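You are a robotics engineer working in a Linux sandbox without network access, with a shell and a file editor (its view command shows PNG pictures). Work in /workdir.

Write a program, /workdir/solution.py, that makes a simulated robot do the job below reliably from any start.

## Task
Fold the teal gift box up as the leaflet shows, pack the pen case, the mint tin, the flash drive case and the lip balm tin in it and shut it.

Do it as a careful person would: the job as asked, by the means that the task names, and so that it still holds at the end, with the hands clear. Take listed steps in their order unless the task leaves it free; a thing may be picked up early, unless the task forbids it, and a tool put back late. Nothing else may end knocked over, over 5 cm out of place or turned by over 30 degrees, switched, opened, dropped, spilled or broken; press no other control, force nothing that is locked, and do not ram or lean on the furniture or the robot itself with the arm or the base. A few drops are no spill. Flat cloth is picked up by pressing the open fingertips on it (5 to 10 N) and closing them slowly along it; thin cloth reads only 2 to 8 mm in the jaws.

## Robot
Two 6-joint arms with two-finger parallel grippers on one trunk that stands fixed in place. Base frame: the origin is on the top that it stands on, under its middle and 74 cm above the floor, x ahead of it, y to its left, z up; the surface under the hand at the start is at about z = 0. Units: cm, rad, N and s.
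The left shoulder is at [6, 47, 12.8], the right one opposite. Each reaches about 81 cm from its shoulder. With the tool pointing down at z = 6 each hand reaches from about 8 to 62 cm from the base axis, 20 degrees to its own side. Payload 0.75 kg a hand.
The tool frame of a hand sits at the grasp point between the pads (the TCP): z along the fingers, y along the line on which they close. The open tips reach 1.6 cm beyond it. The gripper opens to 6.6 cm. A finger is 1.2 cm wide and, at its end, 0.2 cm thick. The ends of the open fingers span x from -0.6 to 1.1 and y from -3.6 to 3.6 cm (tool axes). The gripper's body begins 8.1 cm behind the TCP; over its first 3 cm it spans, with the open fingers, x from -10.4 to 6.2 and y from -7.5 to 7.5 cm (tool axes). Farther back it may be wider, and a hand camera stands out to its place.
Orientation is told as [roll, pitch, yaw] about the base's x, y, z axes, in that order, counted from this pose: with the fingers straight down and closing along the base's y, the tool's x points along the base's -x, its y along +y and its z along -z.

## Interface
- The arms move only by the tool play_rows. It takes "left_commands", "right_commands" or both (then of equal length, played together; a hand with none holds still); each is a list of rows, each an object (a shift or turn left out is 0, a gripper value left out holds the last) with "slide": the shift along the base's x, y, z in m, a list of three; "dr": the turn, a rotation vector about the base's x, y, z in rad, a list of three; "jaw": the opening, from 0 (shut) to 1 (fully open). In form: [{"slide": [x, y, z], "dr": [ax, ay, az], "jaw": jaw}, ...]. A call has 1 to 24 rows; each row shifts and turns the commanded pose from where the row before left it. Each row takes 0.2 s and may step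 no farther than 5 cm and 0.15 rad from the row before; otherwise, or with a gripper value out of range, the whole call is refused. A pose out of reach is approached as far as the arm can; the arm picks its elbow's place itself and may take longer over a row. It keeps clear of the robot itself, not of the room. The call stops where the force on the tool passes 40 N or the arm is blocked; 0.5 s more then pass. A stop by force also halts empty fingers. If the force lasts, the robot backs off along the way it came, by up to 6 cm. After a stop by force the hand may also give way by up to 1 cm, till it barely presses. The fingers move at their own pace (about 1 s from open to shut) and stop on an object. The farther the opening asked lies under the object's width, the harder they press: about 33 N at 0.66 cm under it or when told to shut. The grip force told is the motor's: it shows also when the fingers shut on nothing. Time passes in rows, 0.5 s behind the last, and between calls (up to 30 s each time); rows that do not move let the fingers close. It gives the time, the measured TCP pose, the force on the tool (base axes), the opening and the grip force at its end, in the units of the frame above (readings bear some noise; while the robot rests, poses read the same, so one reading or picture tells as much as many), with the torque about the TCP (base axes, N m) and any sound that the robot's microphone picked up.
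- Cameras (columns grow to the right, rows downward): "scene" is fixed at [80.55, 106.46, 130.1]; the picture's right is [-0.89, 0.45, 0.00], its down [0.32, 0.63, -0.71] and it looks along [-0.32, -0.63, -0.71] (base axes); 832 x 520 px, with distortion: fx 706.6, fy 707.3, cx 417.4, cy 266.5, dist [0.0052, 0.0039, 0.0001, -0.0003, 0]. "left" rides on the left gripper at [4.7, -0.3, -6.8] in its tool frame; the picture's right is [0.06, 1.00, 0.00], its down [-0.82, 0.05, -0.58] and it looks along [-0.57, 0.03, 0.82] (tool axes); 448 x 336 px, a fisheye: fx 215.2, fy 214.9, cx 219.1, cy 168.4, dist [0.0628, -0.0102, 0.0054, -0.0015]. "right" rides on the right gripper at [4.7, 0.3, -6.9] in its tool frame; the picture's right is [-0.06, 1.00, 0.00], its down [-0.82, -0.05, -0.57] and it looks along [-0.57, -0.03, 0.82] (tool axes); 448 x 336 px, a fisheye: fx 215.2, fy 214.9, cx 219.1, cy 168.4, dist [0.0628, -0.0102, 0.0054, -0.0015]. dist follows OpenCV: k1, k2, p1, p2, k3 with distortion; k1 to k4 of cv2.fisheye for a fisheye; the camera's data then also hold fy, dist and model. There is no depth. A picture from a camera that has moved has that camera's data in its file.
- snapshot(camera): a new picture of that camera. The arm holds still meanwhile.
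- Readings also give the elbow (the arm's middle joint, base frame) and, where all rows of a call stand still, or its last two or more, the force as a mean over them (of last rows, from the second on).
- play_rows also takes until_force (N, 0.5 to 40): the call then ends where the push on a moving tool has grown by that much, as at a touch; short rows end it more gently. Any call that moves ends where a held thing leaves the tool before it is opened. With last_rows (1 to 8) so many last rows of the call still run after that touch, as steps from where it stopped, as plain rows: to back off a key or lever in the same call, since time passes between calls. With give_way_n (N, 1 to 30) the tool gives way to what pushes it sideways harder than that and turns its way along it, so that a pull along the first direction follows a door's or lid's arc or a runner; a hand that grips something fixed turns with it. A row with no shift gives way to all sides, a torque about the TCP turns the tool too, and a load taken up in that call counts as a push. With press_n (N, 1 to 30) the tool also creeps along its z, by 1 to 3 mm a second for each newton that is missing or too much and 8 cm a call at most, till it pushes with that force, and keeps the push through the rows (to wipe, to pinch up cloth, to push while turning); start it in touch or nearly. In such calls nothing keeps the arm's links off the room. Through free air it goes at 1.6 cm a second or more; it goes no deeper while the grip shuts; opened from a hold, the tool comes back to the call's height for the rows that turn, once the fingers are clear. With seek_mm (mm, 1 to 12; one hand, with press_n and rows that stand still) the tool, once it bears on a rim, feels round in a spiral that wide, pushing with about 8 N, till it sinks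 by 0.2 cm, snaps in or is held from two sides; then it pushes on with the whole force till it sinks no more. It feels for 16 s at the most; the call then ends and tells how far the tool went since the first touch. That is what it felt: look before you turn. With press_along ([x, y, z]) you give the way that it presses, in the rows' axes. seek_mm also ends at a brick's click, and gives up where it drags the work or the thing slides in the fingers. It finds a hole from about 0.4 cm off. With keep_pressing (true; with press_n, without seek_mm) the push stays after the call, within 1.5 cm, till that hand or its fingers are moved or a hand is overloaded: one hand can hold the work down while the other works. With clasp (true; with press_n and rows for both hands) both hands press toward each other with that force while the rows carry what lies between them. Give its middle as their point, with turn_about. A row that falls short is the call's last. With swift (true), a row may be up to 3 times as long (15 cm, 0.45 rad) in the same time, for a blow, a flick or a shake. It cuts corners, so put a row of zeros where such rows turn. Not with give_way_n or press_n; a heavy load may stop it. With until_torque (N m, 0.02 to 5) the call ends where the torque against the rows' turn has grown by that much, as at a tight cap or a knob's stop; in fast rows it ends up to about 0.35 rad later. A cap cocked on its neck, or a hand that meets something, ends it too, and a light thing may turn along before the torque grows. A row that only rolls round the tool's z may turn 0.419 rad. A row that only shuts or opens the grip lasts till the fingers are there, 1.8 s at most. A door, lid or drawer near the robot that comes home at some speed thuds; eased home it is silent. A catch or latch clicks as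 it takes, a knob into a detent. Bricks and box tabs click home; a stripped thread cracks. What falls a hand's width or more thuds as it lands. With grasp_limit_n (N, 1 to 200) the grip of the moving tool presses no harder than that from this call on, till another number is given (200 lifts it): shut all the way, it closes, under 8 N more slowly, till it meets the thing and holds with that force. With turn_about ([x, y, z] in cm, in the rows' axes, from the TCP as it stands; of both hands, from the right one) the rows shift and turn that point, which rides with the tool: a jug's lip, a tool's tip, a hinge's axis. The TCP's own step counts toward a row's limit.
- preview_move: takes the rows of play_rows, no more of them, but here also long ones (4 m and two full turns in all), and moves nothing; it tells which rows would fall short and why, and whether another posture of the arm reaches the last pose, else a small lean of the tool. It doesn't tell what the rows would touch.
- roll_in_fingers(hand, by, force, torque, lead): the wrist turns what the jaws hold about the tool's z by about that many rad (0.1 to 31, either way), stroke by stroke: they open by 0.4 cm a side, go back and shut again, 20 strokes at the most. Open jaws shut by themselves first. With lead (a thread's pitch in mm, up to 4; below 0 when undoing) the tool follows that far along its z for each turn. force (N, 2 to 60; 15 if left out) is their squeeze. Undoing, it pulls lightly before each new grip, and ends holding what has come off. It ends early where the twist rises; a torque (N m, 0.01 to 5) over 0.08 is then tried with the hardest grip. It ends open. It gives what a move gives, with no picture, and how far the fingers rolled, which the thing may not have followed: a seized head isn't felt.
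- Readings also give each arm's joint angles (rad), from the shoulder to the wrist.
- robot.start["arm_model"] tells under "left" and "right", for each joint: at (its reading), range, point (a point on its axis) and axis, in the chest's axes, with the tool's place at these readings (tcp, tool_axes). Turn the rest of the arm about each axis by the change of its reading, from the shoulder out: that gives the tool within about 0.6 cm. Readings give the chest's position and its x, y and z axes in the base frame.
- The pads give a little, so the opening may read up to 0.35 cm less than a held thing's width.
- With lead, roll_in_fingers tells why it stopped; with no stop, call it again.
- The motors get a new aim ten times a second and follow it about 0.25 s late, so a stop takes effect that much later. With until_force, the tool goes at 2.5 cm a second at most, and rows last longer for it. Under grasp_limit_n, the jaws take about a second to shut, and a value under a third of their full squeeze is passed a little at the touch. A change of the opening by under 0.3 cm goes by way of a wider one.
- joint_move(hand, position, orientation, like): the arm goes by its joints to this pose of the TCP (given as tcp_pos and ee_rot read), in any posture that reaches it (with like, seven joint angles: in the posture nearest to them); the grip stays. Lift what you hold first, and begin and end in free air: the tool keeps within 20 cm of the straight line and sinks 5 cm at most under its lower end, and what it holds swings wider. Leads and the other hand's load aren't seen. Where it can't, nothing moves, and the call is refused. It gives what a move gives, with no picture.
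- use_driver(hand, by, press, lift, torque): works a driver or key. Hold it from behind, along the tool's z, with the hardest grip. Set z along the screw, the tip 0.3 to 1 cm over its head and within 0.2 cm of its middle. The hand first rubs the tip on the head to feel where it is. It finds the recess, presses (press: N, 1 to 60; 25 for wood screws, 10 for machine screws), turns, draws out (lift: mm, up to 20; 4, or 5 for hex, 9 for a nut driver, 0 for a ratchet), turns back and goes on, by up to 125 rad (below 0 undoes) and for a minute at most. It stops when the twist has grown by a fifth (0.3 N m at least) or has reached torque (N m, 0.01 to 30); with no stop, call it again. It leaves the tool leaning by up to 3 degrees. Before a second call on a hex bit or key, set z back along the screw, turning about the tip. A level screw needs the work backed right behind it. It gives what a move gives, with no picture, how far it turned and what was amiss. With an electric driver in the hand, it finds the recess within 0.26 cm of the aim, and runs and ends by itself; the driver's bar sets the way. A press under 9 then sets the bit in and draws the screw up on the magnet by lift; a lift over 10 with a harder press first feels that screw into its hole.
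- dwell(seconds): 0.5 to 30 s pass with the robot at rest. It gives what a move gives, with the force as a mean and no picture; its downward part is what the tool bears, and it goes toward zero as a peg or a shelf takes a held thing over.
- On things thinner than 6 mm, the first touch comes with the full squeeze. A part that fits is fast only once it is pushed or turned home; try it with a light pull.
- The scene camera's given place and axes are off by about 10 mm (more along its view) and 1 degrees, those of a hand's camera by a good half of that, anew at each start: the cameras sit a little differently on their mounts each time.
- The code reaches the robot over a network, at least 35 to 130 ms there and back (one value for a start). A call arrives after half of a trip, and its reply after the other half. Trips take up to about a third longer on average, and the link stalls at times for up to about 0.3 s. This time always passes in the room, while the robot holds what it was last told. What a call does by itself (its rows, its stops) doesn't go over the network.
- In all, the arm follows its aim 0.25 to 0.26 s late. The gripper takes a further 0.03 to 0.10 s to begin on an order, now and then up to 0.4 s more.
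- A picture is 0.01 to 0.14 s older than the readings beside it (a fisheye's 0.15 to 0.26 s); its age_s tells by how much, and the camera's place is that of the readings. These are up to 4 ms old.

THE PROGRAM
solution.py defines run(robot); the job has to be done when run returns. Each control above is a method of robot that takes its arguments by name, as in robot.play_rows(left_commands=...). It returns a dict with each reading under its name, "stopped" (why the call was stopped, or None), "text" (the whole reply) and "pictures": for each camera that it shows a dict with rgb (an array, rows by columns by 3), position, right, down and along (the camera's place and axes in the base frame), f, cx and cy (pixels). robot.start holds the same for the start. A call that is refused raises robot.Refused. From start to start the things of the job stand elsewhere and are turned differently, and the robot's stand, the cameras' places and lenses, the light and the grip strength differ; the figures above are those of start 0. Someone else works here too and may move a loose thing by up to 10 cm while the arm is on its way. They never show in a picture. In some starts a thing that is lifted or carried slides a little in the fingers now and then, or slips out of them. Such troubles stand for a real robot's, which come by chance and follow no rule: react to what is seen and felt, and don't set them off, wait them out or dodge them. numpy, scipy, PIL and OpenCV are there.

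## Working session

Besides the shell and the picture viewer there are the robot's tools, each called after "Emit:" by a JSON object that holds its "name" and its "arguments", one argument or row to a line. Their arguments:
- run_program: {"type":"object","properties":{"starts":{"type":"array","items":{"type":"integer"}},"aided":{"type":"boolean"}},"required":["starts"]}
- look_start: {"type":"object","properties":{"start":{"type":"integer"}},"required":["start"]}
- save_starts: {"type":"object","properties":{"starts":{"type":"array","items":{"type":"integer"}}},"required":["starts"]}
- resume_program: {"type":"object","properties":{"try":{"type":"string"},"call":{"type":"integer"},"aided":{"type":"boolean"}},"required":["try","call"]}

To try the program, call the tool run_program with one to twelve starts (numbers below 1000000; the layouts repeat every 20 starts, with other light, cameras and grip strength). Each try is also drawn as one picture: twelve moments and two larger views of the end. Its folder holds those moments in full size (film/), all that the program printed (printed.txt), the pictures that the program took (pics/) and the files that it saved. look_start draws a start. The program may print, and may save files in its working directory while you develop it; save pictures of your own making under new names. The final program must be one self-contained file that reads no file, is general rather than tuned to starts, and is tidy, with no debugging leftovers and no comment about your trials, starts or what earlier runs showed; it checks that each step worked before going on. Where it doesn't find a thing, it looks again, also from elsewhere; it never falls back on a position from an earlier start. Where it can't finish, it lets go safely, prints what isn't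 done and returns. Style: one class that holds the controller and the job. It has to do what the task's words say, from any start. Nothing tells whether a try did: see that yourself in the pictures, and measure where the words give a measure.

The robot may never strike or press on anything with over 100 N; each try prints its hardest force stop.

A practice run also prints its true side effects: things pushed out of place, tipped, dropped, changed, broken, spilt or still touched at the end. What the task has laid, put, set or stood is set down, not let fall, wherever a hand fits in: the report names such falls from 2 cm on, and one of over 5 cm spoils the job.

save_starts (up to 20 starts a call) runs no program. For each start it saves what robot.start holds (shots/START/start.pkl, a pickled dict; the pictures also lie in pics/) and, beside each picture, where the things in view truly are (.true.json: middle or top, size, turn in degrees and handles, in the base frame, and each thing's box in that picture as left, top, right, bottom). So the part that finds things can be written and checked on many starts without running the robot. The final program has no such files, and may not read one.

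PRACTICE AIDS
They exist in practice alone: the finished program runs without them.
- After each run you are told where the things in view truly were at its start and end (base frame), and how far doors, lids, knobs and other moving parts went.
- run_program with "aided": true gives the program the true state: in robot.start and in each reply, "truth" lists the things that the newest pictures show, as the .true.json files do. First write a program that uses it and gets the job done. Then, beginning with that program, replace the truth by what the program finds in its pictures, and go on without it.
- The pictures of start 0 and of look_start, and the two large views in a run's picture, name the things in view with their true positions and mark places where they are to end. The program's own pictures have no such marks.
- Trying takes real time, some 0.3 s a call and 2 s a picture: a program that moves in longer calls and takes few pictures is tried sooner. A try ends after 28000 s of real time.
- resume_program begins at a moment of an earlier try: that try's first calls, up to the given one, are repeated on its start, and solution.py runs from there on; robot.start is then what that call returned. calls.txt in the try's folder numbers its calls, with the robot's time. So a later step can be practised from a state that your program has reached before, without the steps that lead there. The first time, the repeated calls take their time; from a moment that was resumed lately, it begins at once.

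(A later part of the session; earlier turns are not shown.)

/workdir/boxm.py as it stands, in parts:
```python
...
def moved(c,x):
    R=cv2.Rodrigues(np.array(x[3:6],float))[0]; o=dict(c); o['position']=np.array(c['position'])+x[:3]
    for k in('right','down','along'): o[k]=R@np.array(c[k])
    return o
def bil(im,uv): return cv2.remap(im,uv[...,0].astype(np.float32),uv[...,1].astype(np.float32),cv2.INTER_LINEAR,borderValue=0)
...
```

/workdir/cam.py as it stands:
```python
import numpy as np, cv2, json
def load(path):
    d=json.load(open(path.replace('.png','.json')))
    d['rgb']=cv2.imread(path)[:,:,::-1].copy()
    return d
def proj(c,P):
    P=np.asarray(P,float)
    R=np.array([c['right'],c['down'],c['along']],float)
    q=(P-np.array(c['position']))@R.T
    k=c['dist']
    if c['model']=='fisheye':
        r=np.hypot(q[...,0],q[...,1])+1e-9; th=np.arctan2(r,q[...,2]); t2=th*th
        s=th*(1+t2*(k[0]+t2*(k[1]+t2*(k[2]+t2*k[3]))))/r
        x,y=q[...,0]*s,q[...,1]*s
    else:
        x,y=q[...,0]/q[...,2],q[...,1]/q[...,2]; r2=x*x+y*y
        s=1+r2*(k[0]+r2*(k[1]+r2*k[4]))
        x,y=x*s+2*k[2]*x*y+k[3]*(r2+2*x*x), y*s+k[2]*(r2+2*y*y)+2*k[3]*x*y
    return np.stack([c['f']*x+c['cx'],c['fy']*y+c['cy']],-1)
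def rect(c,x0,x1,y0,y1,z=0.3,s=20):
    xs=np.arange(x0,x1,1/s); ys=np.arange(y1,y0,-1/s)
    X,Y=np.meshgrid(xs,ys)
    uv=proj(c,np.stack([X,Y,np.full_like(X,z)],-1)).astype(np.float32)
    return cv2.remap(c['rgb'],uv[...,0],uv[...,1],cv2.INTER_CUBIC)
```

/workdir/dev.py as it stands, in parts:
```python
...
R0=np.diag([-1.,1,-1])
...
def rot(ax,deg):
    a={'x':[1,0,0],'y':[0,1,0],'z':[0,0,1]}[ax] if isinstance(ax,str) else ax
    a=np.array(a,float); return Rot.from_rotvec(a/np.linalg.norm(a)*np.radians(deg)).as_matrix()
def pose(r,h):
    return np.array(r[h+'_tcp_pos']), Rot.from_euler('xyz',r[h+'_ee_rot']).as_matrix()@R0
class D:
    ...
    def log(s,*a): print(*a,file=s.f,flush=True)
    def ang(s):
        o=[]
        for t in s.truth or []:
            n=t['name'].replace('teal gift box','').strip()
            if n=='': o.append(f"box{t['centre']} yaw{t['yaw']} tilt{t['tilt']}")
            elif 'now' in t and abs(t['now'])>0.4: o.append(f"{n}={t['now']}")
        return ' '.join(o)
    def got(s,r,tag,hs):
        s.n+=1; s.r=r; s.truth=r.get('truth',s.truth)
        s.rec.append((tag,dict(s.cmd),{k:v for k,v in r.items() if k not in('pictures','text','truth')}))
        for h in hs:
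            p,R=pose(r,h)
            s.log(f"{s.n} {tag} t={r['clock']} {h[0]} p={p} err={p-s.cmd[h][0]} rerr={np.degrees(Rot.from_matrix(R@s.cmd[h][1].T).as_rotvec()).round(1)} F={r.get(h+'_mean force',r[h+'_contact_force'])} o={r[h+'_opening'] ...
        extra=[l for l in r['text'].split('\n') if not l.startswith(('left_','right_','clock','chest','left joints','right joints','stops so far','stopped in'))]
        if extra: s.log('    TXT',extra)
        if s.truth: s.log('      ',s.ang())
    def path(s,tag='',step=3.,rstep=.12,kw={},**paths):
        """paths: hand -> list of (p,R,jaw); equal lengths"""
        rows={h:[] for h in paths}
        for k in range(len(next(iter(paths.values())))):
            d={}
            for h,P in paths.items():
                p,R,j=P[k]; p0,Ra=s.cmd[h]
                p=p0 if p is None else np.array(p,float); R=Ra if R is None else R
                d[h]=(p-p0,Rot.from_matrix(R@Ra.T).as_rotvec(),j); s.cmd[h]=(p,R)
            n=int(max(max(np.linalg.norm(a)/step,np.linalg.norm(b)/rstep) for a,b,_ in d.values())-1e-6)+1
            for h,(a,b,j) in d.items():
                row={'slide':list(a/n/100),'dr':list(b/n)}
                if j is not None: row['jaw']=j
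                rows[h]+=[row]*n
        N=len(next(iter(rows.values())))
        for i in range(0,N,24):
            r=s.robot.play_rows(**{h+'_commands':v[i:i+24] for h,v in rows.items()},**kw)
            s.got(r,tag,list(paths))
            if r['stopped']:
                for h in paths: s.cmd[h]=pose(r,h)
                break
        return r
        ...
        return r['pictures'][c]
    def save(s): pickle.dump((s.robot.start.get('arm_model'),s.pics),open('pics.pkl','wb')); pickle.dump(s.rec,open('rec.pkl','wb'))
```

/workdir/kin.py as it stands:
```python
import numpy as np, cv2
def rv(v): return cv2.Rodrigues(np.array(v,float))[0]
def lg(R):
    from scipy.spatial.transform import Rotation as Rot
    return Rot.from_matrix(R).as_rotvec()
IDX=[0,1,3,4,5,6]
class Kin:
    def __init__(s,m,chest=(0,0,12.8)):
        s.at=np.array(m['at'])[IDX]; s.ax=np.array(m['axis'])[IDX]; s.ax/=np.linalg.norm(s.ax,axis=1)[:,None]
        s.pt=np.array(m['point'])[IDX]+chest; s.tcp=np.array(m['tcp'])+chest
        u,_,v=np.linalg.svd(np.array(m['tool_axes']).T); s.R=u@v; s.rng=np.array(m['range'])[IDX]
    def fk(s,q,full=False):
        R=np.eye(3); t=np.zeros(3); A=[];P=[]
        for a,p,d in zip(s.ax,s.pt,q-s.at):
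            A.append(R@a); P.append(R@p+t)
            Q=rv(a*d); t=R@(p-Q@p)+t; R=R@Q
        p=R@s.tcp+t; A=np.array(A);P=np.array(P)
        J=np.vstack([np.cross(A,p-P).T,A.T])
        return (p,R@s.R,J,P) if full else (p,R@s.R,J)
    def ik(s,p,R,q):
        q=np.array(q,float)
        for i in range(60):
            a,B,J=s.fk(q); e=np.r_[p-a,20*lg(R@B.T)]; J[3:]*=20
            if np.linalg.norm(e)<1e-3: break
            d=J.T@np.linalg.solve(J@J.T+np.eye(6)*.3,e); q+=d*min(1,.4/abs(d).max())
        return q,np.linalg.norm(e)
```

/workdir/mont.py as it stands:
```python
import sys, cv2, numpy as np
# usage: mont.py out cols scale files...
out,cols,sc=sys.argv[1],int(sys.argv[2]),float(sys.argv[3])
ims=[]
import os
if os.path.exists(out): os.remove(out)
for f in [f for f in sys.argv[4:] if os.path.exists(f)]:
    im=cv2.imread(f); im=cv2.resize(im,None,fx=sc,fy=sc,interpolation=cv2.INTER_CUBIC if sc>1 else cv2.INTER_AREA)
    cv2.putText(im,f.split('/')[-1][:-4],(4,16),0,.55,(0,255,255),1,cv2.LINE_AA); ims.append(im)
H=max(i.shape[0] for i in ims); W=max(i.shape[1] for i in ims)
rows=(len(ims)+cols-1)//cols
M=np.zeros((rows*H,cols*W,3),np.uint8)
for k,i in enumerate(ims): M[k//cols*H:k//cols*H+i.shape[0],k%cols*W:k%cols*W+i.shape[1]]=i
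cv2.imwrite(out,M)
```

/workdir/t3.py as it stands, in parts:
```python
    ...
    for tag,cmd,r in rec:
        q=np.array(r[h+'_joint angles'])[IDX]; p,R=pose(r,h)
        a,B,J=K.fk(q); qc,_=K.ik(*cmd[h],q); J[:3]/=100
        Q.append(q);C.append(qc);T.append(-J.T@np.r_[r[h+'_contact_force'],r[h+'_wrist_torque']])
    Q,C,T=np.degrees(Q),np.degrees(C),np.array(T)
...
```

View /workdir/v/a.png

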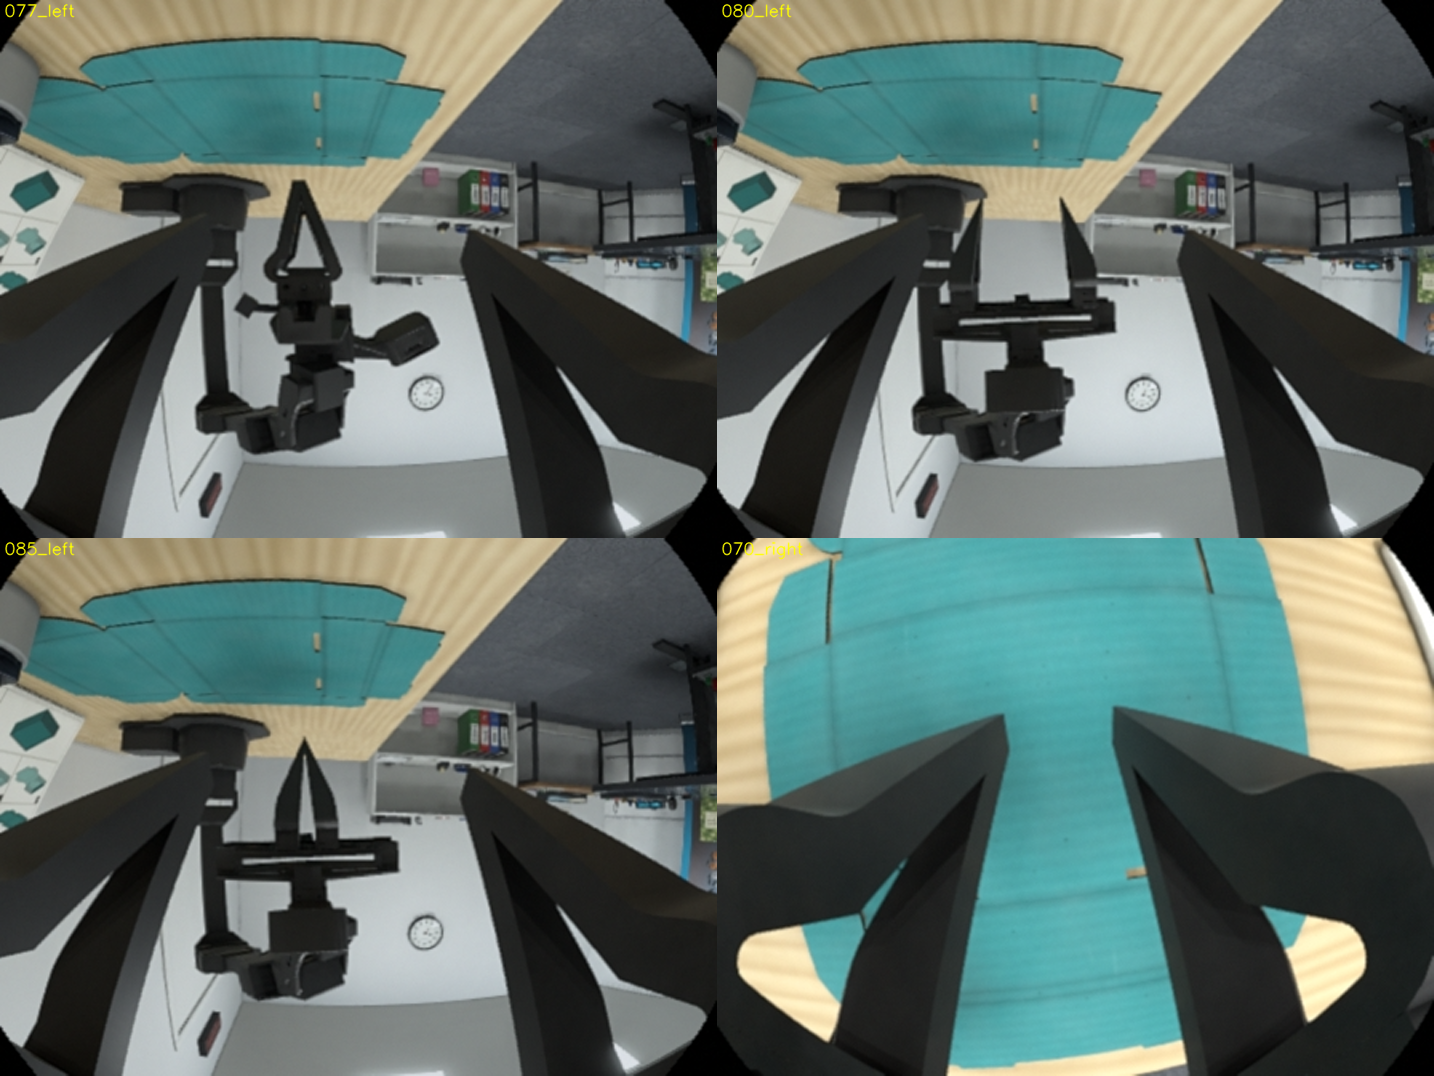

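```bash
cd /workdir; cat > t4.py <<'E'
from boxm import *; import pickle,glob
from dev import pose
from scipy.optimize import least_squares
np.set_printoptions(precision=3,suppress=True,linewidth=200)
def tool_cam(c,p,R):
    o=dict(c); o['position']=(c['position']-p)@R
    for k in('right','down','along'): o[k]=c[k]@R
    return o
def fpts(g,o):
    xa,ya,xb,yb,dx3,dy3,dx2,dy2,ya2=g
    P=[];T=[];O=[]
    for s in(-1,1):
        m=np.array([1,s,1]); A=np.array([xa,o/2+ya,1.6]); B=np.array([xb,o/2+yb,1.6]); A2=np.array([xa,o/2+ya2,1.6])
        for a,d,ts,out in((A,np.array([dx3,dy3,-1]),np.linspace(.3,2.5,10),[1,0,.3]),(B,np.array([dx2,dy2,-1]),np.linspace(.3,5,12),[0,-1,0]),(B,A2-B,np.linspace(.2,.8,5),[0,-1,0])):
            for t in ts: P.append((a+t*d)*m); T.append(d*m); O.append(out*m)
    return np.array(P),np.array(T),np.array(O,float)
def normals(c,P,T,O):
    uv=proj(c,P); e=proj(c,P+T*.01)-uv; o=proj(c,P+O*.01)-uv
    n=np.stack([e[:,1],-e[:,0]],1); n*=np.sign((n*o).sum(1))[:,None]; return uv,n/np.linalg.norm(n,axis=1)[:,None]
def coarse(c,g,o):
    L=np.log(cv2.GaussianBlur(c['rgb'].astype(np.float32).max(2),(0,0),1.5)+20)
    P,T,O=fpts(g,o); uv,n=normals(c,P,T,O); best=np.zeros(3)
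    for r,st in((2.4,.2),(.2,.05)):
        a=np.arange(-r,r+.01,st); G=np.stack(np.meshgrid(a,a,a),-1).reshape(-1,3)+best
        uv=proj(c,P[None]-G[:,None]); k=4 if st>.1 else 2
        s=np.minimum(bil(L,uv+k*n)-bil(L,uv-k*n),.8).mean(1); best=G[s.argmax()]
    return best,s.max()
def meas(c,g,o,r=4):
    L=cv2.GaussianBlur(c['rgb'].astype(np.float32).max(2),(0,0),.6)
    P,T,O=fpts(g,o); uv,n=normals(c,P,T,O); s=np.arange(-r,r+.01,.25)
    l=bil(L,uv[:,None]+n[:,None]*s[None,:,None]); gr=l[:,4:]-l[:,:-4]; k=gr.argmax(1)
    return n,((uv+n*s[2:-2][k][:,None])*n).sum(1),gr.max(1)>12
if __name__=='__main__':
  sets=[]
  for d,sel in(('runs/003_start11',slice(5,9)),('runs/005_start6',slice(0,5)),('runs/005_start13',slice(0,5))):
    am,pics=pickle.load(open(d+'/pics.pkl','rb'))
    sets.append([(tool_cam(c,*pose(r,cn)),r[cn+'_opening']) for n,cn,c,r,tr in pics[sel]])
  g=np.array([.85,.15,-.35,0,.3,.37,-.3,.07,0]); X=[]
  for S in sets:
    b,sc=coarse(S[0][0],g,S[0][1]); print(b,sc); X.append(np.r_[b,0,0,0])
  X=np.array(X)
  for r in (8,5,3,3):
    M=[[meas(moved(c,x),g,o,r) for c,o in S] for S,x in zip(sets,X)]
    def f(z):
        g=z[:9];X=z[9:].reshape(-1,6); e=[[(g[0]+g[2]-.5)*100]]
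        for S,x,m in zip(sets,X,M):
            e.append(x[3:]/.009*.5)
            for (c,o),(n,t,v) in zip(S,m): e.append(((proj(moved(c,x),fpts(g,o)[0])*n).sum(1)-t)[v])
        return np.concatenate(e)
    z=least_squares(f,np.r_[g,X.ravel()],loss='soft_l1',f_scale=.5); g=z.x[:9];X=z.x[9:].reshape(-1,6)
    print(g,np.median(abs(z.fun)))
  for S,x in zip(sets,X): print(x[:3],np.degrees(x[3:]),moved(S[0][0],x)['position'])
  ims=[]
  for S,x in zip(sets,X):
    for c,o in (S[0],S[3]):
        im=cv2.resize(c['rgb'][:,:,::-1],None,fx=2,fy=2,interpolation=cv2.INTER_CUBIC)
        for u,v in (proj(moved(c,x),fpts(g,o)[0])+.5)*2-.5: cv2.circle(im,(round(u),round(v)),1,(0,0,255),-1)
        ims.append(im[170:450,100:800])
  cv2.imwrite('v/a.png',np.vstack([np.hstack(ims[i:i+2]) for i in range(0,6,2)]))
E
python3 t4.py
```

```text
[-1.65  0.25  1.65] 0.4177131
[-1.15  0.2   1.2 ] 0.4375404
[-0.45  0.15  0.6 ] 0.48669088
[ 0.795  0.66  -0.295  0.039  0.183  0.456 -0.367  0.098 -0.067] 0.3189822911295437
[ 0.722  0.313 -0.222 -0.019  0.191  0.426 -0.384  0.107 -0.019] 0.2837348949905163
[ 0.726  0.357 -0.226 -0.008  0.193  0.422 -0.381  0.104 -0.011] 0.2457085034479647
[ 0.731  0.328 -0.231 -0.007  0.184  0.453 -0.379  0.104 -0.007] 0.2538178130769211
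[-1.772  0.218  0.793] [ 0.149 -0.076 -0.527] [ 3.088  0.445 -6.06 ]
[-1.233  0.248  0.688] [ 0.24  -0.061  0.196] [ 3.378  0.458 -6.225]
[-0.468  0.057  0.061] [-0.494 -0.066 -0.338] [ 4.135  0.285 -6.901]
```

View /workdir/v/a.png

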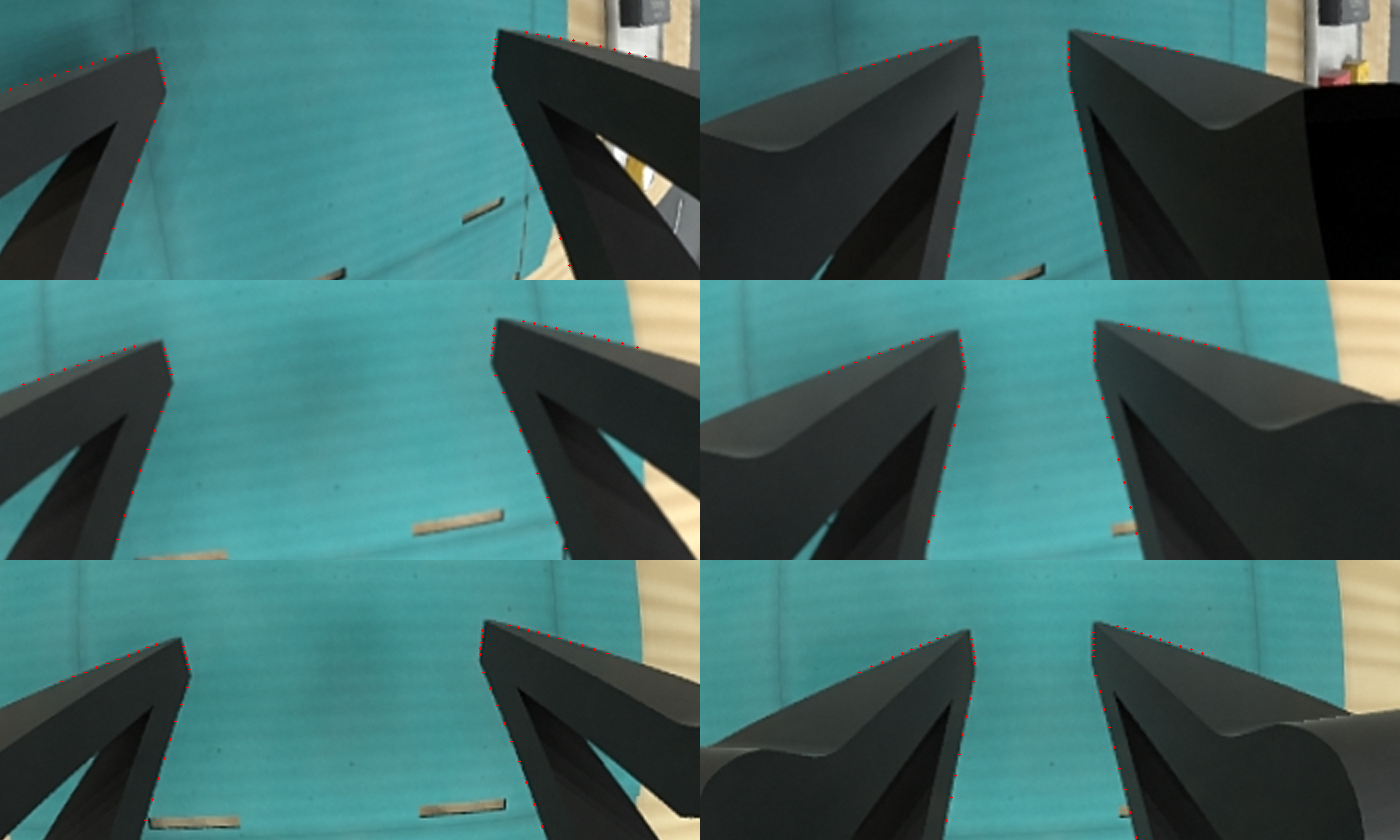

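```bash
cd /workdir; cat > t5.py <<'E'
from t4 import *
g=np.array([0.731,0.2,-0.231,-0.007,0.25,0.42,-0.379,0.104,-0.007])
sets=[]
for d,sel in(('runs/003_start11',slice(0,9)),('runs/005_start6',slice(0,5)),('runs/005_start13',slice(0,5))):
    am,pics=pickle.load(open(d+'/pics.pkl','rb'))
    sets.append([(tool_cam(c,*pose(r,cn)),r[cn+'_opening']) for n,cn,c,r,tr in pics[sel]])
for s in range(20):
  st=pickle.load(open(f'shots/{s}/start.pkl','rb'))
  for h in('left','right'): sets.append([(tool_cam(st['pictures'][h],*pose(st,h)),st[h+'_opening'])])
X=[]
for S in sets:
    b,sc=coarse(S[0][0],g,S[0][1]); X.append(np.r_[b,0,0,0])
X=np.array(X)
for r in (6,4,3,3):
    M=[[meas(moved(c,x),g,o,r) for c,o in S] for S,x in zip(sets,X)]
    def f1(g,x,S,m):
        return np.concatenate([x[3:]/.009*.5]+[((proj(moved(c,x),fpts(g,o)[0])*n).sum(1)-t)[v] for (c,o),(n,t,v) in zip(S,m)])
    def f(z): return np.concatenate([[(z[0]+z[2]-.5)*100]]+[f1(z[:9],x,S,m) for S,x,m in zip(sets[:3],z[9:].reshape(-1,6),M)])
    z=least_squares(f,np.r_[g,X[:3].ravel()],loss='soft_l1',f_scale=.5); g=z.x[:9];X[:3]=z.x[9:].reshape(-1,6)
    E=[]
    for i in range(3,len(sets)):
        z=least_squares(lambda x:f1(g,x,sets[i],M[i]),X[i],loss='soft_l1',f_scale=.5); X[i]=z.x; E.append((np.median(abs(z.fun)),len(z.fun)))
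print(g); E=np.array(E); print(E.T)
print(X[:3]); print(X[3:,:3].T); print('mean',np.median(X[3:,:3],0),np.degrees(X[3:,3:].mean(0)),'sd',X[3:,:3].std(0),np.degrees(X[3:,3:].std(0)))
E
python3 t5.py
```

```text
[ 0.736  0.317 -0.236 -0.002  0.192  0.417 -0.379  0.104 -0.003]
[[ 0.178  0.166  0.241  0.147  0.215  0.149  0.253  0.166  0.171  0.233  0.145  0.196  0.234  0.189  0.136  0.159  0.179  0.191  0.238  0.351  0.228  0.194  0.214  0.22   0.212  0.222  0.217  0.136
   0.194  0.211  0.125  0.202  0.207  0.199  0.24   0.191  0.204  0.194  0.217  0.155]
 [52.    56.    54.    56.    47.    56.    54.    54.    53.    55.    52.    51.    53.    54.    54.    55.    51.    57.    54.    48.    53.    56.    55.    57.    51.    55.    55.    56.
  55.    55.    54.    57.    51.    57.    57.    57.    51.    56.    54.    56.   ]]
[[-1.771  0.2    0.736  0.001  0.001 -0.012]
 [-1.235  0.248  0.672  0.004  0.     0.003]
 [-0.474  0.066  0.042 -0.008  0.    -0.005]]
[[-0.282  0.017  0.376  0.53  -0.308 -0.533  0.465 -0.004  0.051  0.451  0.137  0.289 -0.059 -1.23   0.176 -0.154 -0.67   0.396 -1.07  -0.725  0.356  0.341 -1.081 -1.733 -0.566 -0.037 -0.56  -0.431
  -0.517 -0.424 -0.236 -0.452  0.049 -0.649 -0.61  -0.24  -0.371  0.001 -0.215 -0.581]
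 [-0.386 -0.771 -0.051 -0.185 -0.308 -0.186  0.081 -0.039  0.122  0.059 -0.449 -0.317  0.266  0.251  0.005  0.42  -0.166 -0.     0.61   0.328  0.005 -0.386  0.169  0.24  -0.369  0.338 -0.162  0.073
   0.082 -0.219 -0.073  0.406  0.068  0.368  0.045 -0.261  0.66   0.248  0.02  -0.053]
 [ 0.278  0.274  0.422 -0.983  1.24   0.135 -0.024 -0.902  0.214  0.542  0.164  0.131  1.023  0.618 -0.412  0.158 -0.257 -0.558  1.355 -0.35   0.859 -0.438  1.465  0.697  0.844 -0.608  0.414 -0.027
  -0.276  0.358  0.179  0.598  0.098 -1.241  0.511 -0.647  0.184  0.021 -0.143  0.778]]
mean [-0.238  0.013  0.172] [-0.154  0.543 -0.048] sd [0.5   0.296 0.616] [0.363 0.351 0.441]
```

```bash
cd /workdir; cat > ctl.py <<'E'
import numpy as np, cv2, pickle
from scipy.spatial.transform import Rotation as Rot
from scipy.optimize import least_squares
from kin import *; from boxm import *
from dev import rot,pose,R0
import t4
FG=np.array([0.836,0.317,-0.136,0,0.2,0.417,-0.37,0.104,0])
FR=np.radians([.18,.85,.5,.15,.3,.2]); KP=np.array([120,265,200,30,40,20.])
class Arm: pass
class C:
    def __init__(s,robot,state=None):
        s.robot=robot; s.r=robot.start; s.f=open('log.txt','w'); s.n=0; s.rec=[]; s.pics=[]; s.states={}
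        s.truth=s.r.get('truth'); s.A={}
        if state:
            import glob
            s.n=state[1]; s.A,s.truth=pickle.load(open(glob.glob(f'/workdir/runs/{state[0]}*/states.pkl')[0],'rb'))[state[1]]; return
        for h in('left','right'):
            a=Arm(); a.K=Kin(s.r['arm_model'][h]); a.cmd=pose(s.r,h); s.A[h]=a; s.read(h); a.qc=a.q.copy(); a.aim=a.q.copy(); a.des=a.q.copy()
            a.bias=np.zeros(6); a.sg=np.zeros(6); a.dq=np.zeros(6); a.jaw=1.; a.goal=a.K.fk(a.q)[:2]; a.F=np.zeros(3); a.mount=None
    def log(s,*a): print(*a,file=s.f,flush=True)
    def read(s,h):
        a=s.A[h]; a.q=a.K.ik(*pose(s.r,h),np.array(s.r[h+'_joint angles'])[IDX])[0]; a.open=s.r[h+'_opening']
    def true(s,h): a=s.A[h]; return a.K.fk(a.q+a.dq)[:2]
    def ang(s):
        o=[]
        for t in s.truth or []:
            n=t['name'].replace('teal gift box','').strip()
            if n=='': o.append(f"box{t['centre']} {t['yaw']} t{t['tilt']}")
            elif 'now' in t and abs(t['now'])>0.4: o.append(f"{n.replace('left ','-').replace('right ','+').replace('front ','f').replace('back ','b')}={t['now']}")
        return ' '.join(o)
    def box(s):
        t=s.truth[0]; return rot('z',t['yaw']-90),np.array([*t['centre'][:2],0])
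    def tick(s):
        import copy
        s.n+=1; s.states[s.n]=copy.deepcopy((s.A,s.truth))
    def path(s,tag='',step=3.,rstep=.11,free=True,kw={},**paths):
        rows={h:[] for h in paths}
        for k in range(len(next(iter(paths.values())))):
            d={}
            for h,P in paths.items():
                p,R,j,F=(tuple(P[k])+(None,None))[:4]; a=s.A[h]; p0,Ra=a.goal
                p=p0 if p is None else np.array(p,float); R=Ra if R is None else R; F=np.zeros(3) if F is None else np.array(F,float)
                d[h]=(p0,Ra,p-p0,lg(R@Ra.T),j,a.F,F); a.goal=(p,R); a.F=F
            n=int(max(max(np.linalg.norm(x[2])/step,np.linalg.norm(x[3])/rstep) for x in d.values())-1e-6)+1
            for h,(p0,Ra,dp,dr,j,F0,F) in d.items():
                a=s.A[h]
                for i in range(1,n+1):
                    qt,e=a.K.ik(p0+dp*i/n,rv(dr*i/n)@Ra,a.des+a.dq)
                    if e>.3: s.log('   IK short',h,e)
                    a.des=qt-a.dq; aim=a.des+(a.K.fk(qt)[2][:3].T@(F0+(F-F0)*i/n))/100/KP
                    a.sg=np.where(abs(aim-a.aim)>np.radians(.06),np.sign(aim-a.aim),a.sg); a.aim=np.where(abs(aim-a.aim)>np.radians(.06),aim,a.aim)
                    a.qc=aim+a.bias+FR*a.sg; p,R,_=a.K.fk(a.qc); u,w=p-a.cmd[0],lg(R@a.cmd[1].T); a.cmd=(p,R)
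                    row={'slide':list(u/100),'dr':list(w)}
                    if j is not None: row['jaw']=j; a.jaw=j
                    rows[h].append(row)
        for h in rows:
            for row in rows[h]: pass
        N=len(next(iter(rows.values()))); i=0; out={h:[] for h in rows}
        for i in range(N):
            m=int(max(max(np.linalg.norm(v[i]['slide'])/.049,np.linalg.norm(v[i]['dr'])/.148) for v in rows.values()))+1
            for h,v in rows.items(): out[h]+=[dict(v[i],slide=list(np.array(v[i]['slide'])/m),dr=list(np.array(v[i]['dr'])/m))]*m
        N=len(next(iter(out.values())))
        for i in range(0,N,24):
            r=s.r=s.robot.play_rows(**{h+'_commands':v[i:i+24] for h,v in out.items()},**kw); s.truth=r.get('truth',s.truth)
            for h in s.A: s.read(h)
            last=i+24>=N or r['stopped']
            for h in paths if last else []:
                a=s.A[h]; p,R=s.true(h)
                s.log(f"{s.n+1} {tag} {h[0]} e={p-a.goal[0]} re={np.degrees(np.linalg.norm(lg(R@a.goal[1].T))):.1f} F={np.round(r[h+'_contact_force']).astype(int)} o={a.open}",s.ang(),('STOP '+r['stopped'][:90]) if r['stopped'] else '')
                s.rec.append((tag,h,a.q.copy(),a.qc.copy(),a.des.copy(),a.bias.copy(),a.sg.copy(),a.F.copy(),r[h+'_contact_force'],r[h+'_wrist_torque']))
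                if r['stopped']:
                    a.cmd=pose(r,h); a.qc=a.q.copy(); a.aim=a.q.copy(); a.des=a.q.copy(); a.goal=(p,R); a.F=np.zeros(3)
                elif free and not a.F.any():
                    a.bias+=np.clip(.7*(a.des-a.q),-.02,.02); a.aim=a.q.copy()
            ex=[l for l in r['text'].split('\n') if not l.startswith(('left_','right_','clock','chest','left joints','right joints','stops so far','stopped in'))]
            if ex: s.log('   TXT',ex)
            s.tick()
            if r['stopped']: break
        return r
    def go(s,h,p=None,R=None,jaw=None,F=None,tag='',**k): return s.path(tag,**{h:[(p,R,jaw,F)]},**k)
    def snap(s,c):
        r=s.robot.snapshot(camera=c); s.tick(); pic=r['pictures'][c]
        cv2.imwrite(f'p{s.n:03d}{c[0]}.png',pic['rgb'][:,:,::-1])
        s.pics.append((s.n,c,pic,{k:v for k,v in s.r.items() if k not in('pictures','text')},s.truth,s.A[c].mount if c in s.A else None,s.A[c].q.copy() if c in s.A else None))
        return pic
    def calib(s,h):
        a=s.A[h]; c=t4.tool_cam(s.snap(h),*pose(s.r,h)); x=np.r_[t4.coarse(c,FG,a.open)[0],0,0,0]
        for r in(6,4,3):
            n,t,v=t4.meas(moved(c,x),FG,a.open,r); P=t4.fpts(FG,a.open)[0]
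            x=least_squares(lambda x:np.r_[x[3:]/.009*.5,((proj(moved(c,x),P)*n).sum(1)-t)[v]],x,loss='soft_l1',f_scale=.5).x
        a.mount={k:moved(c,x)[k] for k in('position','right','down','along')}; s.log('mount',h,x)
    def tang(s):
        m={'front wall':'front','wall top':'top','inner wall':'inner','back wall':'back','lid':'lid','lid flap':'flap'}
        for w,g in(('left','-'),('right','+')): m.update({w+' side':'side'+g,w+' front ear':'fear'+g,w+' back ear':'bear'+g,w+' lid wing':'wing'+g})
        return {m[t['name'][14:]]:t['now'] for t in s.truth if 'now' in t}
    def look(s,h):
        a=s.A[h]; c=dict(s.snap(h)); p,R=s.true(h)
        c['position']=p+R@a.mount['position']
        for k in('right','down','along'): c[k]=R@a.mount[k]
        x,n,m=fit(c,s.tang(),*s.box()); dR=rv(x[3:]); pt=c['position']+x[:3]+dR@(p-c['position'])
        a.dq=a.K.ik(pt,dR@R,a.q+a.dq)[0]-a.q
        s.log(s.n,'look',h,'dp',pt-p,'dq',np.degrees(a.dq),n,round(m,2)); s.pics[-1]+=((pt,dR@R,n,m),)
    def save(s):
        pickle.dump((s.robot.start.get('arm_model'),s.pics),open('pics.pkl','wb')); pickle.dump(s.rec,open('rec.pkl','wb')); pickle.dump(s.states,open('states.pkl','wb'))
def tcp(tip,R,y=0,x=.35,z=1.6): return np.array(tip,float)-R@np.array([x,y,z])
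E
cat > solution.py <<'E'
import sys; sys.path.insert(0,'/workdir')
from ctl import *
def run(robot):
    d=C(robot)
    try: job(d)
    finally: d.save()
def job(d):
    bx,by=25,-12
    RL=rot('x',-30)@rot('z',-90)@R0
    RR=rot('x',45)@R0
    d.path(right=[([bx,by-14,12],rot('x',20)@R0,1)],left=[(tcp([bx,by+9,12],RL),RL,1)])
    d.calib('left'); d.calib('right'); d.look('left'); d.look('right')
    d.go('left',tcp([bx,by+5,2.5],RL),RL,jaw=.3); d.look('left')
    d.go('left',tcp([bx,by+5,1],RL),jaw=0)
    d.go('left',tcp([bx,by+5,.3],RL),F=[0,0,-5],tag='pin',step=.5)
    d.go('left',F=[0,0,-12],tag='pin')
    T=lambda y,z: tcp([bx,by+y,z],RR,y=-3.4)
    d.go('right',T(-15.3,2),RR); d.look('right')
    d.go('right',T(-15.3,1),RR)
    d.go('right',T(-15.3,0),F=[0,0,-1],tag='touch',step=.4); d.look('right')
    d.go('right',T(-14.4,0),F=[0,0,-1],tag='edge',step=.3)
    d.go('right',T(-14.4,0),F=[0,3,-.5],tag='push',step=.3); d.snap('right')
    for a in (10,20,30,45,60):
        r=4.7; a_=np.radians(a)
        d.go('right',T(-9.65-r*np.cos(a_),r*np.sin(a_)),F=[0,3*np.cos(a_),-3*np.sin(a_)],tag=f'a{a}',step=.3)
    d.snap('right'); d.snap('scene')
    d.go('right',d.A['right'].goal[0]+[0,-4,0],tag='back',step=.5)
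    for i in range(2): d.go('right',tag='still')
E
```

```text
(no output)
```

Emit:
{"name": "run_program", "arguments": {
  "starts": [13],
  "aided": true
}}

```text
start 13: the program ran to its end; ended at 26 s after 28 calls; force stops 0; side effects: gift box is still touched; picture: runs/006_start13/film.png
truly, at the start (base frame, cm): teal gift box middle [25.0, -12.0, 0.2], turned 90.0 degrees; pen case middle [35.9, 22.8, 1.4], turned -118.0 degrees; teal gift box inside top [24.8, -12.0, 0.3], turned 90.0 degrees; mint tin middle [31.3, 30.2, 1.3], turned -118.0 degrees; flash drive case middle [27.3, 22.6, 1.4], turned -118.0 degrees; lip balm tin middle [22.5, 30.0, 1.4], turned -118.0 degrees; teal gift box right front ear middle [34.7, 0.0, 0.2], turned to -0.0 degrees (shut 90.0, open 0.0); teal gift box front wall middle [34.5, -12.0, 0.2], turned to -0.0 degrees (shut 90.0, open 0.0); teal gift box wall top middle [37.2, -12.0, 0.2], turned to -0.0 degrees (shut 90.0, open 0.0); teal gift box inner wall middle [39.8, -12.0, 0.2], turned to 0.0 degrees (shut 90.0, open 0.0); teal gift box right side middle [25.0, 0.0, 0.2], turned to 0.0 degrees (shut 90.0, open 0.0); teal gift box left front ear middle [34.7, -24.0, 0.2], turned to -0.0 degrees (shut 90.0, open 0.0); teal gift box right back ear middle [15.5, 0.0, 0.2], turned to 0.0 degrees (shut 90.0, open 0.0); teal gift box back wall middle [15.4, -12.0, 0.2], turned to -0.0 degrees (shut 90.0, open 0.0); teal gift box left side middle [25.0, -24.0, 0.2], turned to 0.0 degrees (shut 90.0, open 0.0); gift tray middle [28.9, 26.6, 0.6], turned -118.0 degrees
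truly, at the end (base frame, cm): teal gift box middle [24.8, -11.8, 0.2], turned 90.0 degrees; pen case middle [35.9, 22.8, 1.4], turned -118.0 degrees; teal gift box inside top [24.7, -11.8, 0.3], turned 90.0 degrees; mint tin middle [31.3, 30.2, 1.3], turned -118.0 degrees; flash drive case middle [27.3, 22.6, 1.4], turned -118.0 degrees; lip balm tin middle [22.5, 30.0, 1.4], turned -118.0 degrees; teal gift box right side middle [24.9, 0.2, 0.2], turned to 0.1 degrees (shut 90.0, open 0.0); teal gift box left side middle [24.8, -23.8, 0.2], turned to 0.1 degrees (shut 90.0, open 0.0); teal gift box back wall middle [15.3, -11.7, 0.2], turned to 0.1 degrees (shut 90.0, open 0.0); teal gift box right back ear middle [15.4, 0.2, 0.2], turned to 0.1 degrees (shut 90.0, open 0.0); teal gift box front wall middle [34.4, -11.8, 0.2], turned to 0.0 degrees (shut 90.0, open 0.0); teal gift box left front ear middle [34.5, -23.8, 0.2], turned to -0.0 degrees (shut 90.0, open 0.0); teal gift box right front ear middle [34.6, 0.2, 0.2], turned to 0.0 degrees (shut 90.0, open 0.0); teal gift box left back ear middle [15.3, -23.7, 0.2], turned to 0.0 degrees (shut 90.0, open 0.0); teal gift box wall top middle [37.0, -11.8, 0.2], turned to -0.0 degrees (shut 90.0, open 0.0); teal gift box inner wall middle [39.7, -11.9, 0.2], turned to -0.0 degrees (shut 90.0, open 0.0)
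truly, parts that move: teal gift box right front ear turns from 90 (shut) to 0 (open) degrees: -0 at the start, -0 to -0 on the way, 0 at the end; teal gift box front wall turns from 90 (shut) to 0 (open) degrees: -0 at the start, -0 to -0 on the way, 0 at the end; teal gift box wall top turns from 90 (shut) to 0 (open) degrees: -0 at the start, -0 to -0 on the way, -0 at the end; teal gift box inner wall turns from 90 (shut) to 0 (open) degrees: 0 at the start, 0 to 0 on the way, -0 at the end; teal gift box right side turns from 90 (shut) to 0 (open) degrees: 0 at the start, 0 to 0.1 on the way, 0.1 at the end; teal gift box left front ear turns from 90 (shut) to 0 (open) degrees: -0 at the start, -0 to -0 on the way, -0 at the end; teal gift box right back ear turns from 90 (shut) to 0 (open) degrees: 0 at the start, 0 to 0.1 on the way, 0.1 at the end; teal gift box back wall turns from 90 (shut) to 0 (open) degrees: -0 at the start, -0 to 0.1 on the way, 0.1 at the end
```

```bash
cd /workdir; cat runs/006*/log.txt | cut -c1-170; python3 mont.py v/a.png 2 1.3 $(ls runs/006*/p0*r.png | tail -4)
```

```text
1  r e=[-0.11 -0.1   0.79] re=0.7 F=[5 3 1] o=6.6 box[25.0, -12.0, 0.2] 90.0 t0 
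1  l e=[-0.2    0.183 -0.571] re=0.8 F=[-2  7  0] o=6.62 box[25.0, -12.0, 0.2] 90.0 t0 
mount left [-0.497 -0.191  0.43  -0.005  0.007 -0.008]
mount right [-0.275  0.165 -0.021  0.    -0.011 -0.002]
4 look left dp [-0.006 -0.083 -0.036] dq [-0.202 -0.127  0.578  1.241 -0.945  0.966] 217 0.13
5 look right dp [-0.07   0.17   0.317] dq [-1.558 -0.865  0.854  3.595 -0.549 -5.396] 190 0.13
6  l e=[-0.099  0.147 -0.268] re=0.3 F=[-2  5  1] o=2.0 box[25.0, -12.0, 0.2] 90.0 t0 
7 look left dp [0.507 0.13  0.086] dq [-1.006  0.043  0.111  2.265 -0.174 -0.829] 53 0.11
8  l e=[-0.014  0.16  -0.303] re=0.3 F=[0 0 5] o=0.01 box[25.0, -12.0, 0.2] 90.0 t0 
9 pin l e=[-0.03   0.154  0.363] re=0.2 F=[ 2  2 15] o=0.01 box[25.0, -12.0, 0.2] 90.0 t0 
10 pin l e=[-0.053  0.175  0.36 ] re=0.4 F=[  5 -10  18] o=0.01 box[25.0, -12.0, 0.2] 90.0 t0 
11  r e=[-0.459 -0.386  0.132] re=0.5 F=[0 1 3] o=6.6 box[24.9, -11.9, 0.2] 90.0 t0 
12 look right dp [-0.076  0.062  0.158] dq [-1.05  -0.906 -0.335  0.537  0.201 -3.041] 157 0.12
13  r e=[-0.138 -0.23  -0.026] re=0.6 F=[1 0 3] o=6.6 box[24.9, -11.9, 0.2] 90.0 t0 
14 touch r e=[-0.145 -0.079  0.378] re=0.5 F=[ -7 -15  28] o=6.46 box[24.9, -11.9, 0.2] 90.0 t0 
15 look right dp [-0.096 -0.231 -0.293] dq [-1.972 -0.276  0.686  2.9    0.505 -5.541] 148 0.11
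16 edge r e=[ 0.126 -0.159  0.071] re=0.8 F=[ -8 -17  19] o=6.57 box[24.9, -11.9, 0.2] 90.0 t0 
17 push r e=[ 0.095 -0.038  0.095] re=0.3 F=[ -2 -10   4] o=6.62 box[24.9, -11.9, 0.2] 90.0 t0 
19 a10 r e=[ 0.023 -0.056 -0.13 ] re=0.2 F=[ 0 -7 -8] o=6.62 box[24.9, -11.8, 0.2] 90.0 t0 -side=7.4 
20 a20 r e=[-0.119  0.26   0.107] re=0.9 F=[-1  0 -5] o=6.62 box[24.8, -11.8, 0.2] 90.0 t0 
21 a30 r e=[-0.127  0.218  0.133] re=0.8 F=[-1 -1 -5] o=6.62 box[24.8, -11.8, 0.2] 90.0 t0 
22 a45 r e=[-0.026  0.075 -0.089] re=0.5 F=[ 0 -1 -4] o=6.62 box[24.8, -11.8, 0.2] 90.0 t0 
23 a60 r e=[-0.04   0.076 -0.186] re=0.3 F=[ 0  0 -4] o=6.62 box[24.8, -11.8, 0.2] 90.0 t0 
26 back r e=[0.124 0.092 0.253] re=0.6 F=[ 5  4 -2] o=6.62 box[24.8, -11.8, 0.2] 90.0 t0 
27 still r e=[-0.044  0.052 -0.051] re=0.4 F=[ 0 -1  3] o=6.62 box[24.8, -11.8, 0.2] 90.0 t0 
28 still r e=[ 0.059 -0.069  0.096] re=0.6 F=[ 6  1 -1] o=6.62 box[24.8, -11.8, 0.2] 90.0 t0 
```

View /workdir/v/a.png

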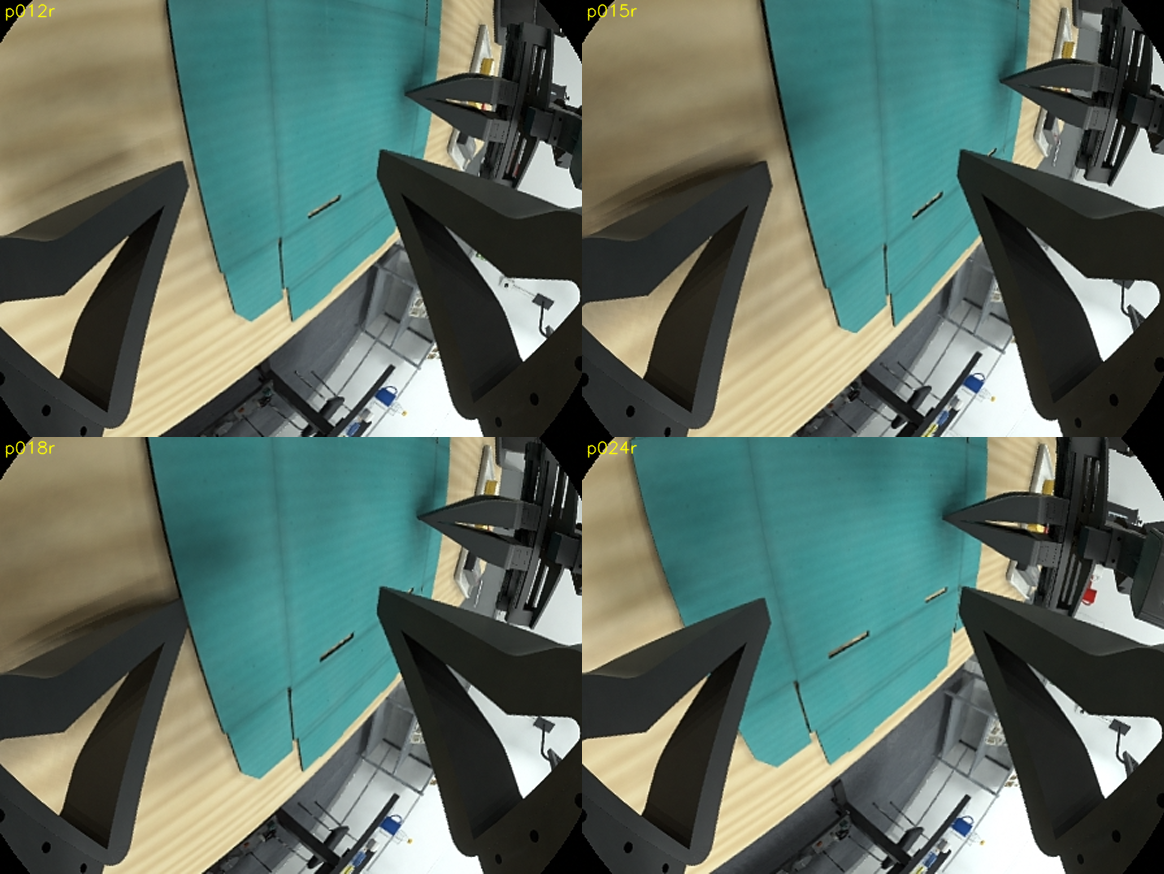

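```bash
cd /workdir; cat > solution.py <<'E'
import sys; sys.path.insert(0,'/workdir')
from ctl import *
def run(robot):
    d=C(robot,('006',10))
    try: job(d)
    finally: d.save()
def job(d):
  for tau,Fz,Fy in((60,-3,8),(45,0,8),(25,0,8),(5,0,8)):
    d.log('---',tau,Fz,Fy)
    bx,by=d.box()[1][:2]
    RR=rot('x',tau)@R0
    T=lambda y,z: tcp([bx,by+y,z],RR,y=-3.35)
    d.go('right',T(-16.3,3),RR)
    d.go('right',T(-15,1),RR); d.look('right')
    d.go('right',T(-15,.6),RR)
    d.path(right=[(T(-15,.15),None,None,[0,0,Fz]),(T(-14.4,.15),None,None,[0,0,Fz]),(T(-14.4,.15),None,None,[0,Fy,Fz])],tag='push',step=.2,free=False)
    for aa in((3,6),(9,12),(16,20)):
        P=[]
        for a in aa:
            r=4.7; a_=np.radians(a); P.append((T(-9.65-r*np.cos(a_),.15+r*np.sin(a_)),None,None,[0,Fy*np.cos(a_),-Fy*np.sin(a_)]))
        d.path(right=P,tag=f'a{a}',step=.3)
    d.snap('right')
    d.go('right',d.A['right'].goal[0]+[0,-2,0],tag='back',step=.5)
    if d.tang()['side-']>3: break
E
```

```text
(no output)
```

Emit:
{"name": "resume_program", "arguments": {
  "try": "006_start13",
  "call": 10,
  "aided": true
}}

```text
start 13: the program ran to its end; ended at 51 s after 40 calls; force stops 3, the hardest at 42 N; side effects: gift box is still touched; picture: runs/007_start13/film.png
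truly, at the start (base frame, cm): teal gift box middle [25.0, -12.0, 0.2], turned 90.0 degrees; pen case middle [35.9, 22.8, 1.4], turned -118.0 degrees; teal gift box inside top [24.8, -12.0, 0.3], turned 90.0 degrees; mint tin middle [31.3, 30.2, 1.3], turned -118.0 degrees; flash drive case middle [27.3, 22.6, 1.4], turned -118.0 degrees; lip balm tin middle [22.5, 30.0, 1.4], turned -118.0 degrees; teal gift box right front ear middle [34.7, 0.0, 0.2], turned to -0.0 degrees (shut 90.0, open 0.0); teal gift box front wall middle [34.5, -12.0, 0.2], turned to -0.0 degrees (shut 90.0, open 0.0); teal gift box wall top middle [37.2, -12.0, 0.2], turned to -0.0 degrees (shut 90.0, open 0.0); teal gift box inner wall middle [39.8, -12.0, 0.2], turned to 0.0 degrees (shut 90.0, open 0.0); teal gift box right side middle [25.0, 0.0, 0.2], turned to 0.0 degrees (shut 90.0, open 0.0); teal gift box left front ear middle [34.7, -24.0, 0.2], turned to -0.0 degrees (shut 90.0, open 0.0); teal gift box right back ear middle [15.5, 0.0, 0.2], turned to 0.0 degrees (shut 90.0, open 0.0); teal gift box back wall middle [15.4, -12.0, 0.2], turned to -0.0 degrees (shut 90.0, open 0.0); teal gift box left side middle [25.0, -24.0, 0.2], turned to 0.0 degrees (shut 90.0, open 0.0); gift tray middle [28.9, 26.6, 0.6], turned -118.0 degrees
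truly, at the end (base frame, cm): teal gift box middle [24.7, -6.9, 0.2], turned 91.0 degrees; pen case middle [35.9, 22.8, 1.4], turned -118.0 degrees; teal gift box inside top [24.6, -6.9, 0.3], turned 91.0 degrees; mint tin middle [31.3, 30.2, 1.3], turned -118.0 degrees; flash drive case middle [27.3, 22.6, 1.4], turned -118.0 degrees; lip balm tin middle [22.5, 30.0, 1.4], turned -118.0 degrees; teal gift box left side middle [25.0, -18.9, 0.2], turned to 1.2 degrees (shut 90.0, open 0.0); teal gift box back wall middle [15.2, -7.1, 0.2], turned to -0.0 degrees (shut 90.0, open 0.0); teal gift box front wall middle [34.3, -6.8, 0.2], turned to 0.0 degrees (shut 90.0, open 0.0); teal gift box left front ear middle [34.7, -18.8, 0.2], turned to 0.3 degrees (shut 90.0, open 0.0); teal gift box left back ear middle [15.5, -19.1, 0.2], turned to 0.0 degrees (shut 90.0, open 0.0); teal gift box right side middle [24.5, 5.1, 0.2], turned to 0.1 degrees (shut 90.0, open 0.0); teal gift box wall top middle [36.9, -6.7, 0.2], turned to -0.0 degrees (shut 90.0, open 0.0); teal gift box right back ear middle [15.0, 4.9, 0.2], turned to 0.0 degrees (shut 90.0, open 0.0); teal gift box right front ear middle [34.3, 5.2, 0.2], turned to 0.2 degrees (shut 90.0, open 0.0); teal gift box inner wall middle [39.6, -6.7, 0.2], turned to -0.0 degrees (shut 90.0, open 0.0)
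truly, parts that move: teal gift box right front ear turns from 90 (shut) to 0 (open) degrees: -0 at the start, -0 to 0.2 on the way, 0.2 at the end; teal gift box front wall turns from 90 (shut) to 0 (open) degrees: -0 at the start, -0 to -0 on the way, 0 at the end; teal gift box wall top turns from 90 (shut) to 0 (open) degrees: -0 at the start, -0 to -0 on the way, -0 at the end; teal gift box inner wall turns from 90 (shut) to 0 (open) degrees: 0 at the start, 0 to 0 on the way, -0 at the end; teal gift box right side turns from 90 (shut) to 0 (open) degrees: 0 at the start, 0 to 0.1 on the way, 0.1 at the end; teal gift box left front ear turns from 90 (shut) to 0 (open) degrees: -0 at the start, -0 to 0.3 on the way, 0.3 at the end; teal gift box right back ear turns from 90 (shut) to 0 (open) degrees: 0 at the start, 0 to 0 on the way, 0 at the end; teal gift box back wall turns from 90 (shut) to 0 (open) degrees: -0 at the start, -0 to -0 on the way, -0 at the end
```

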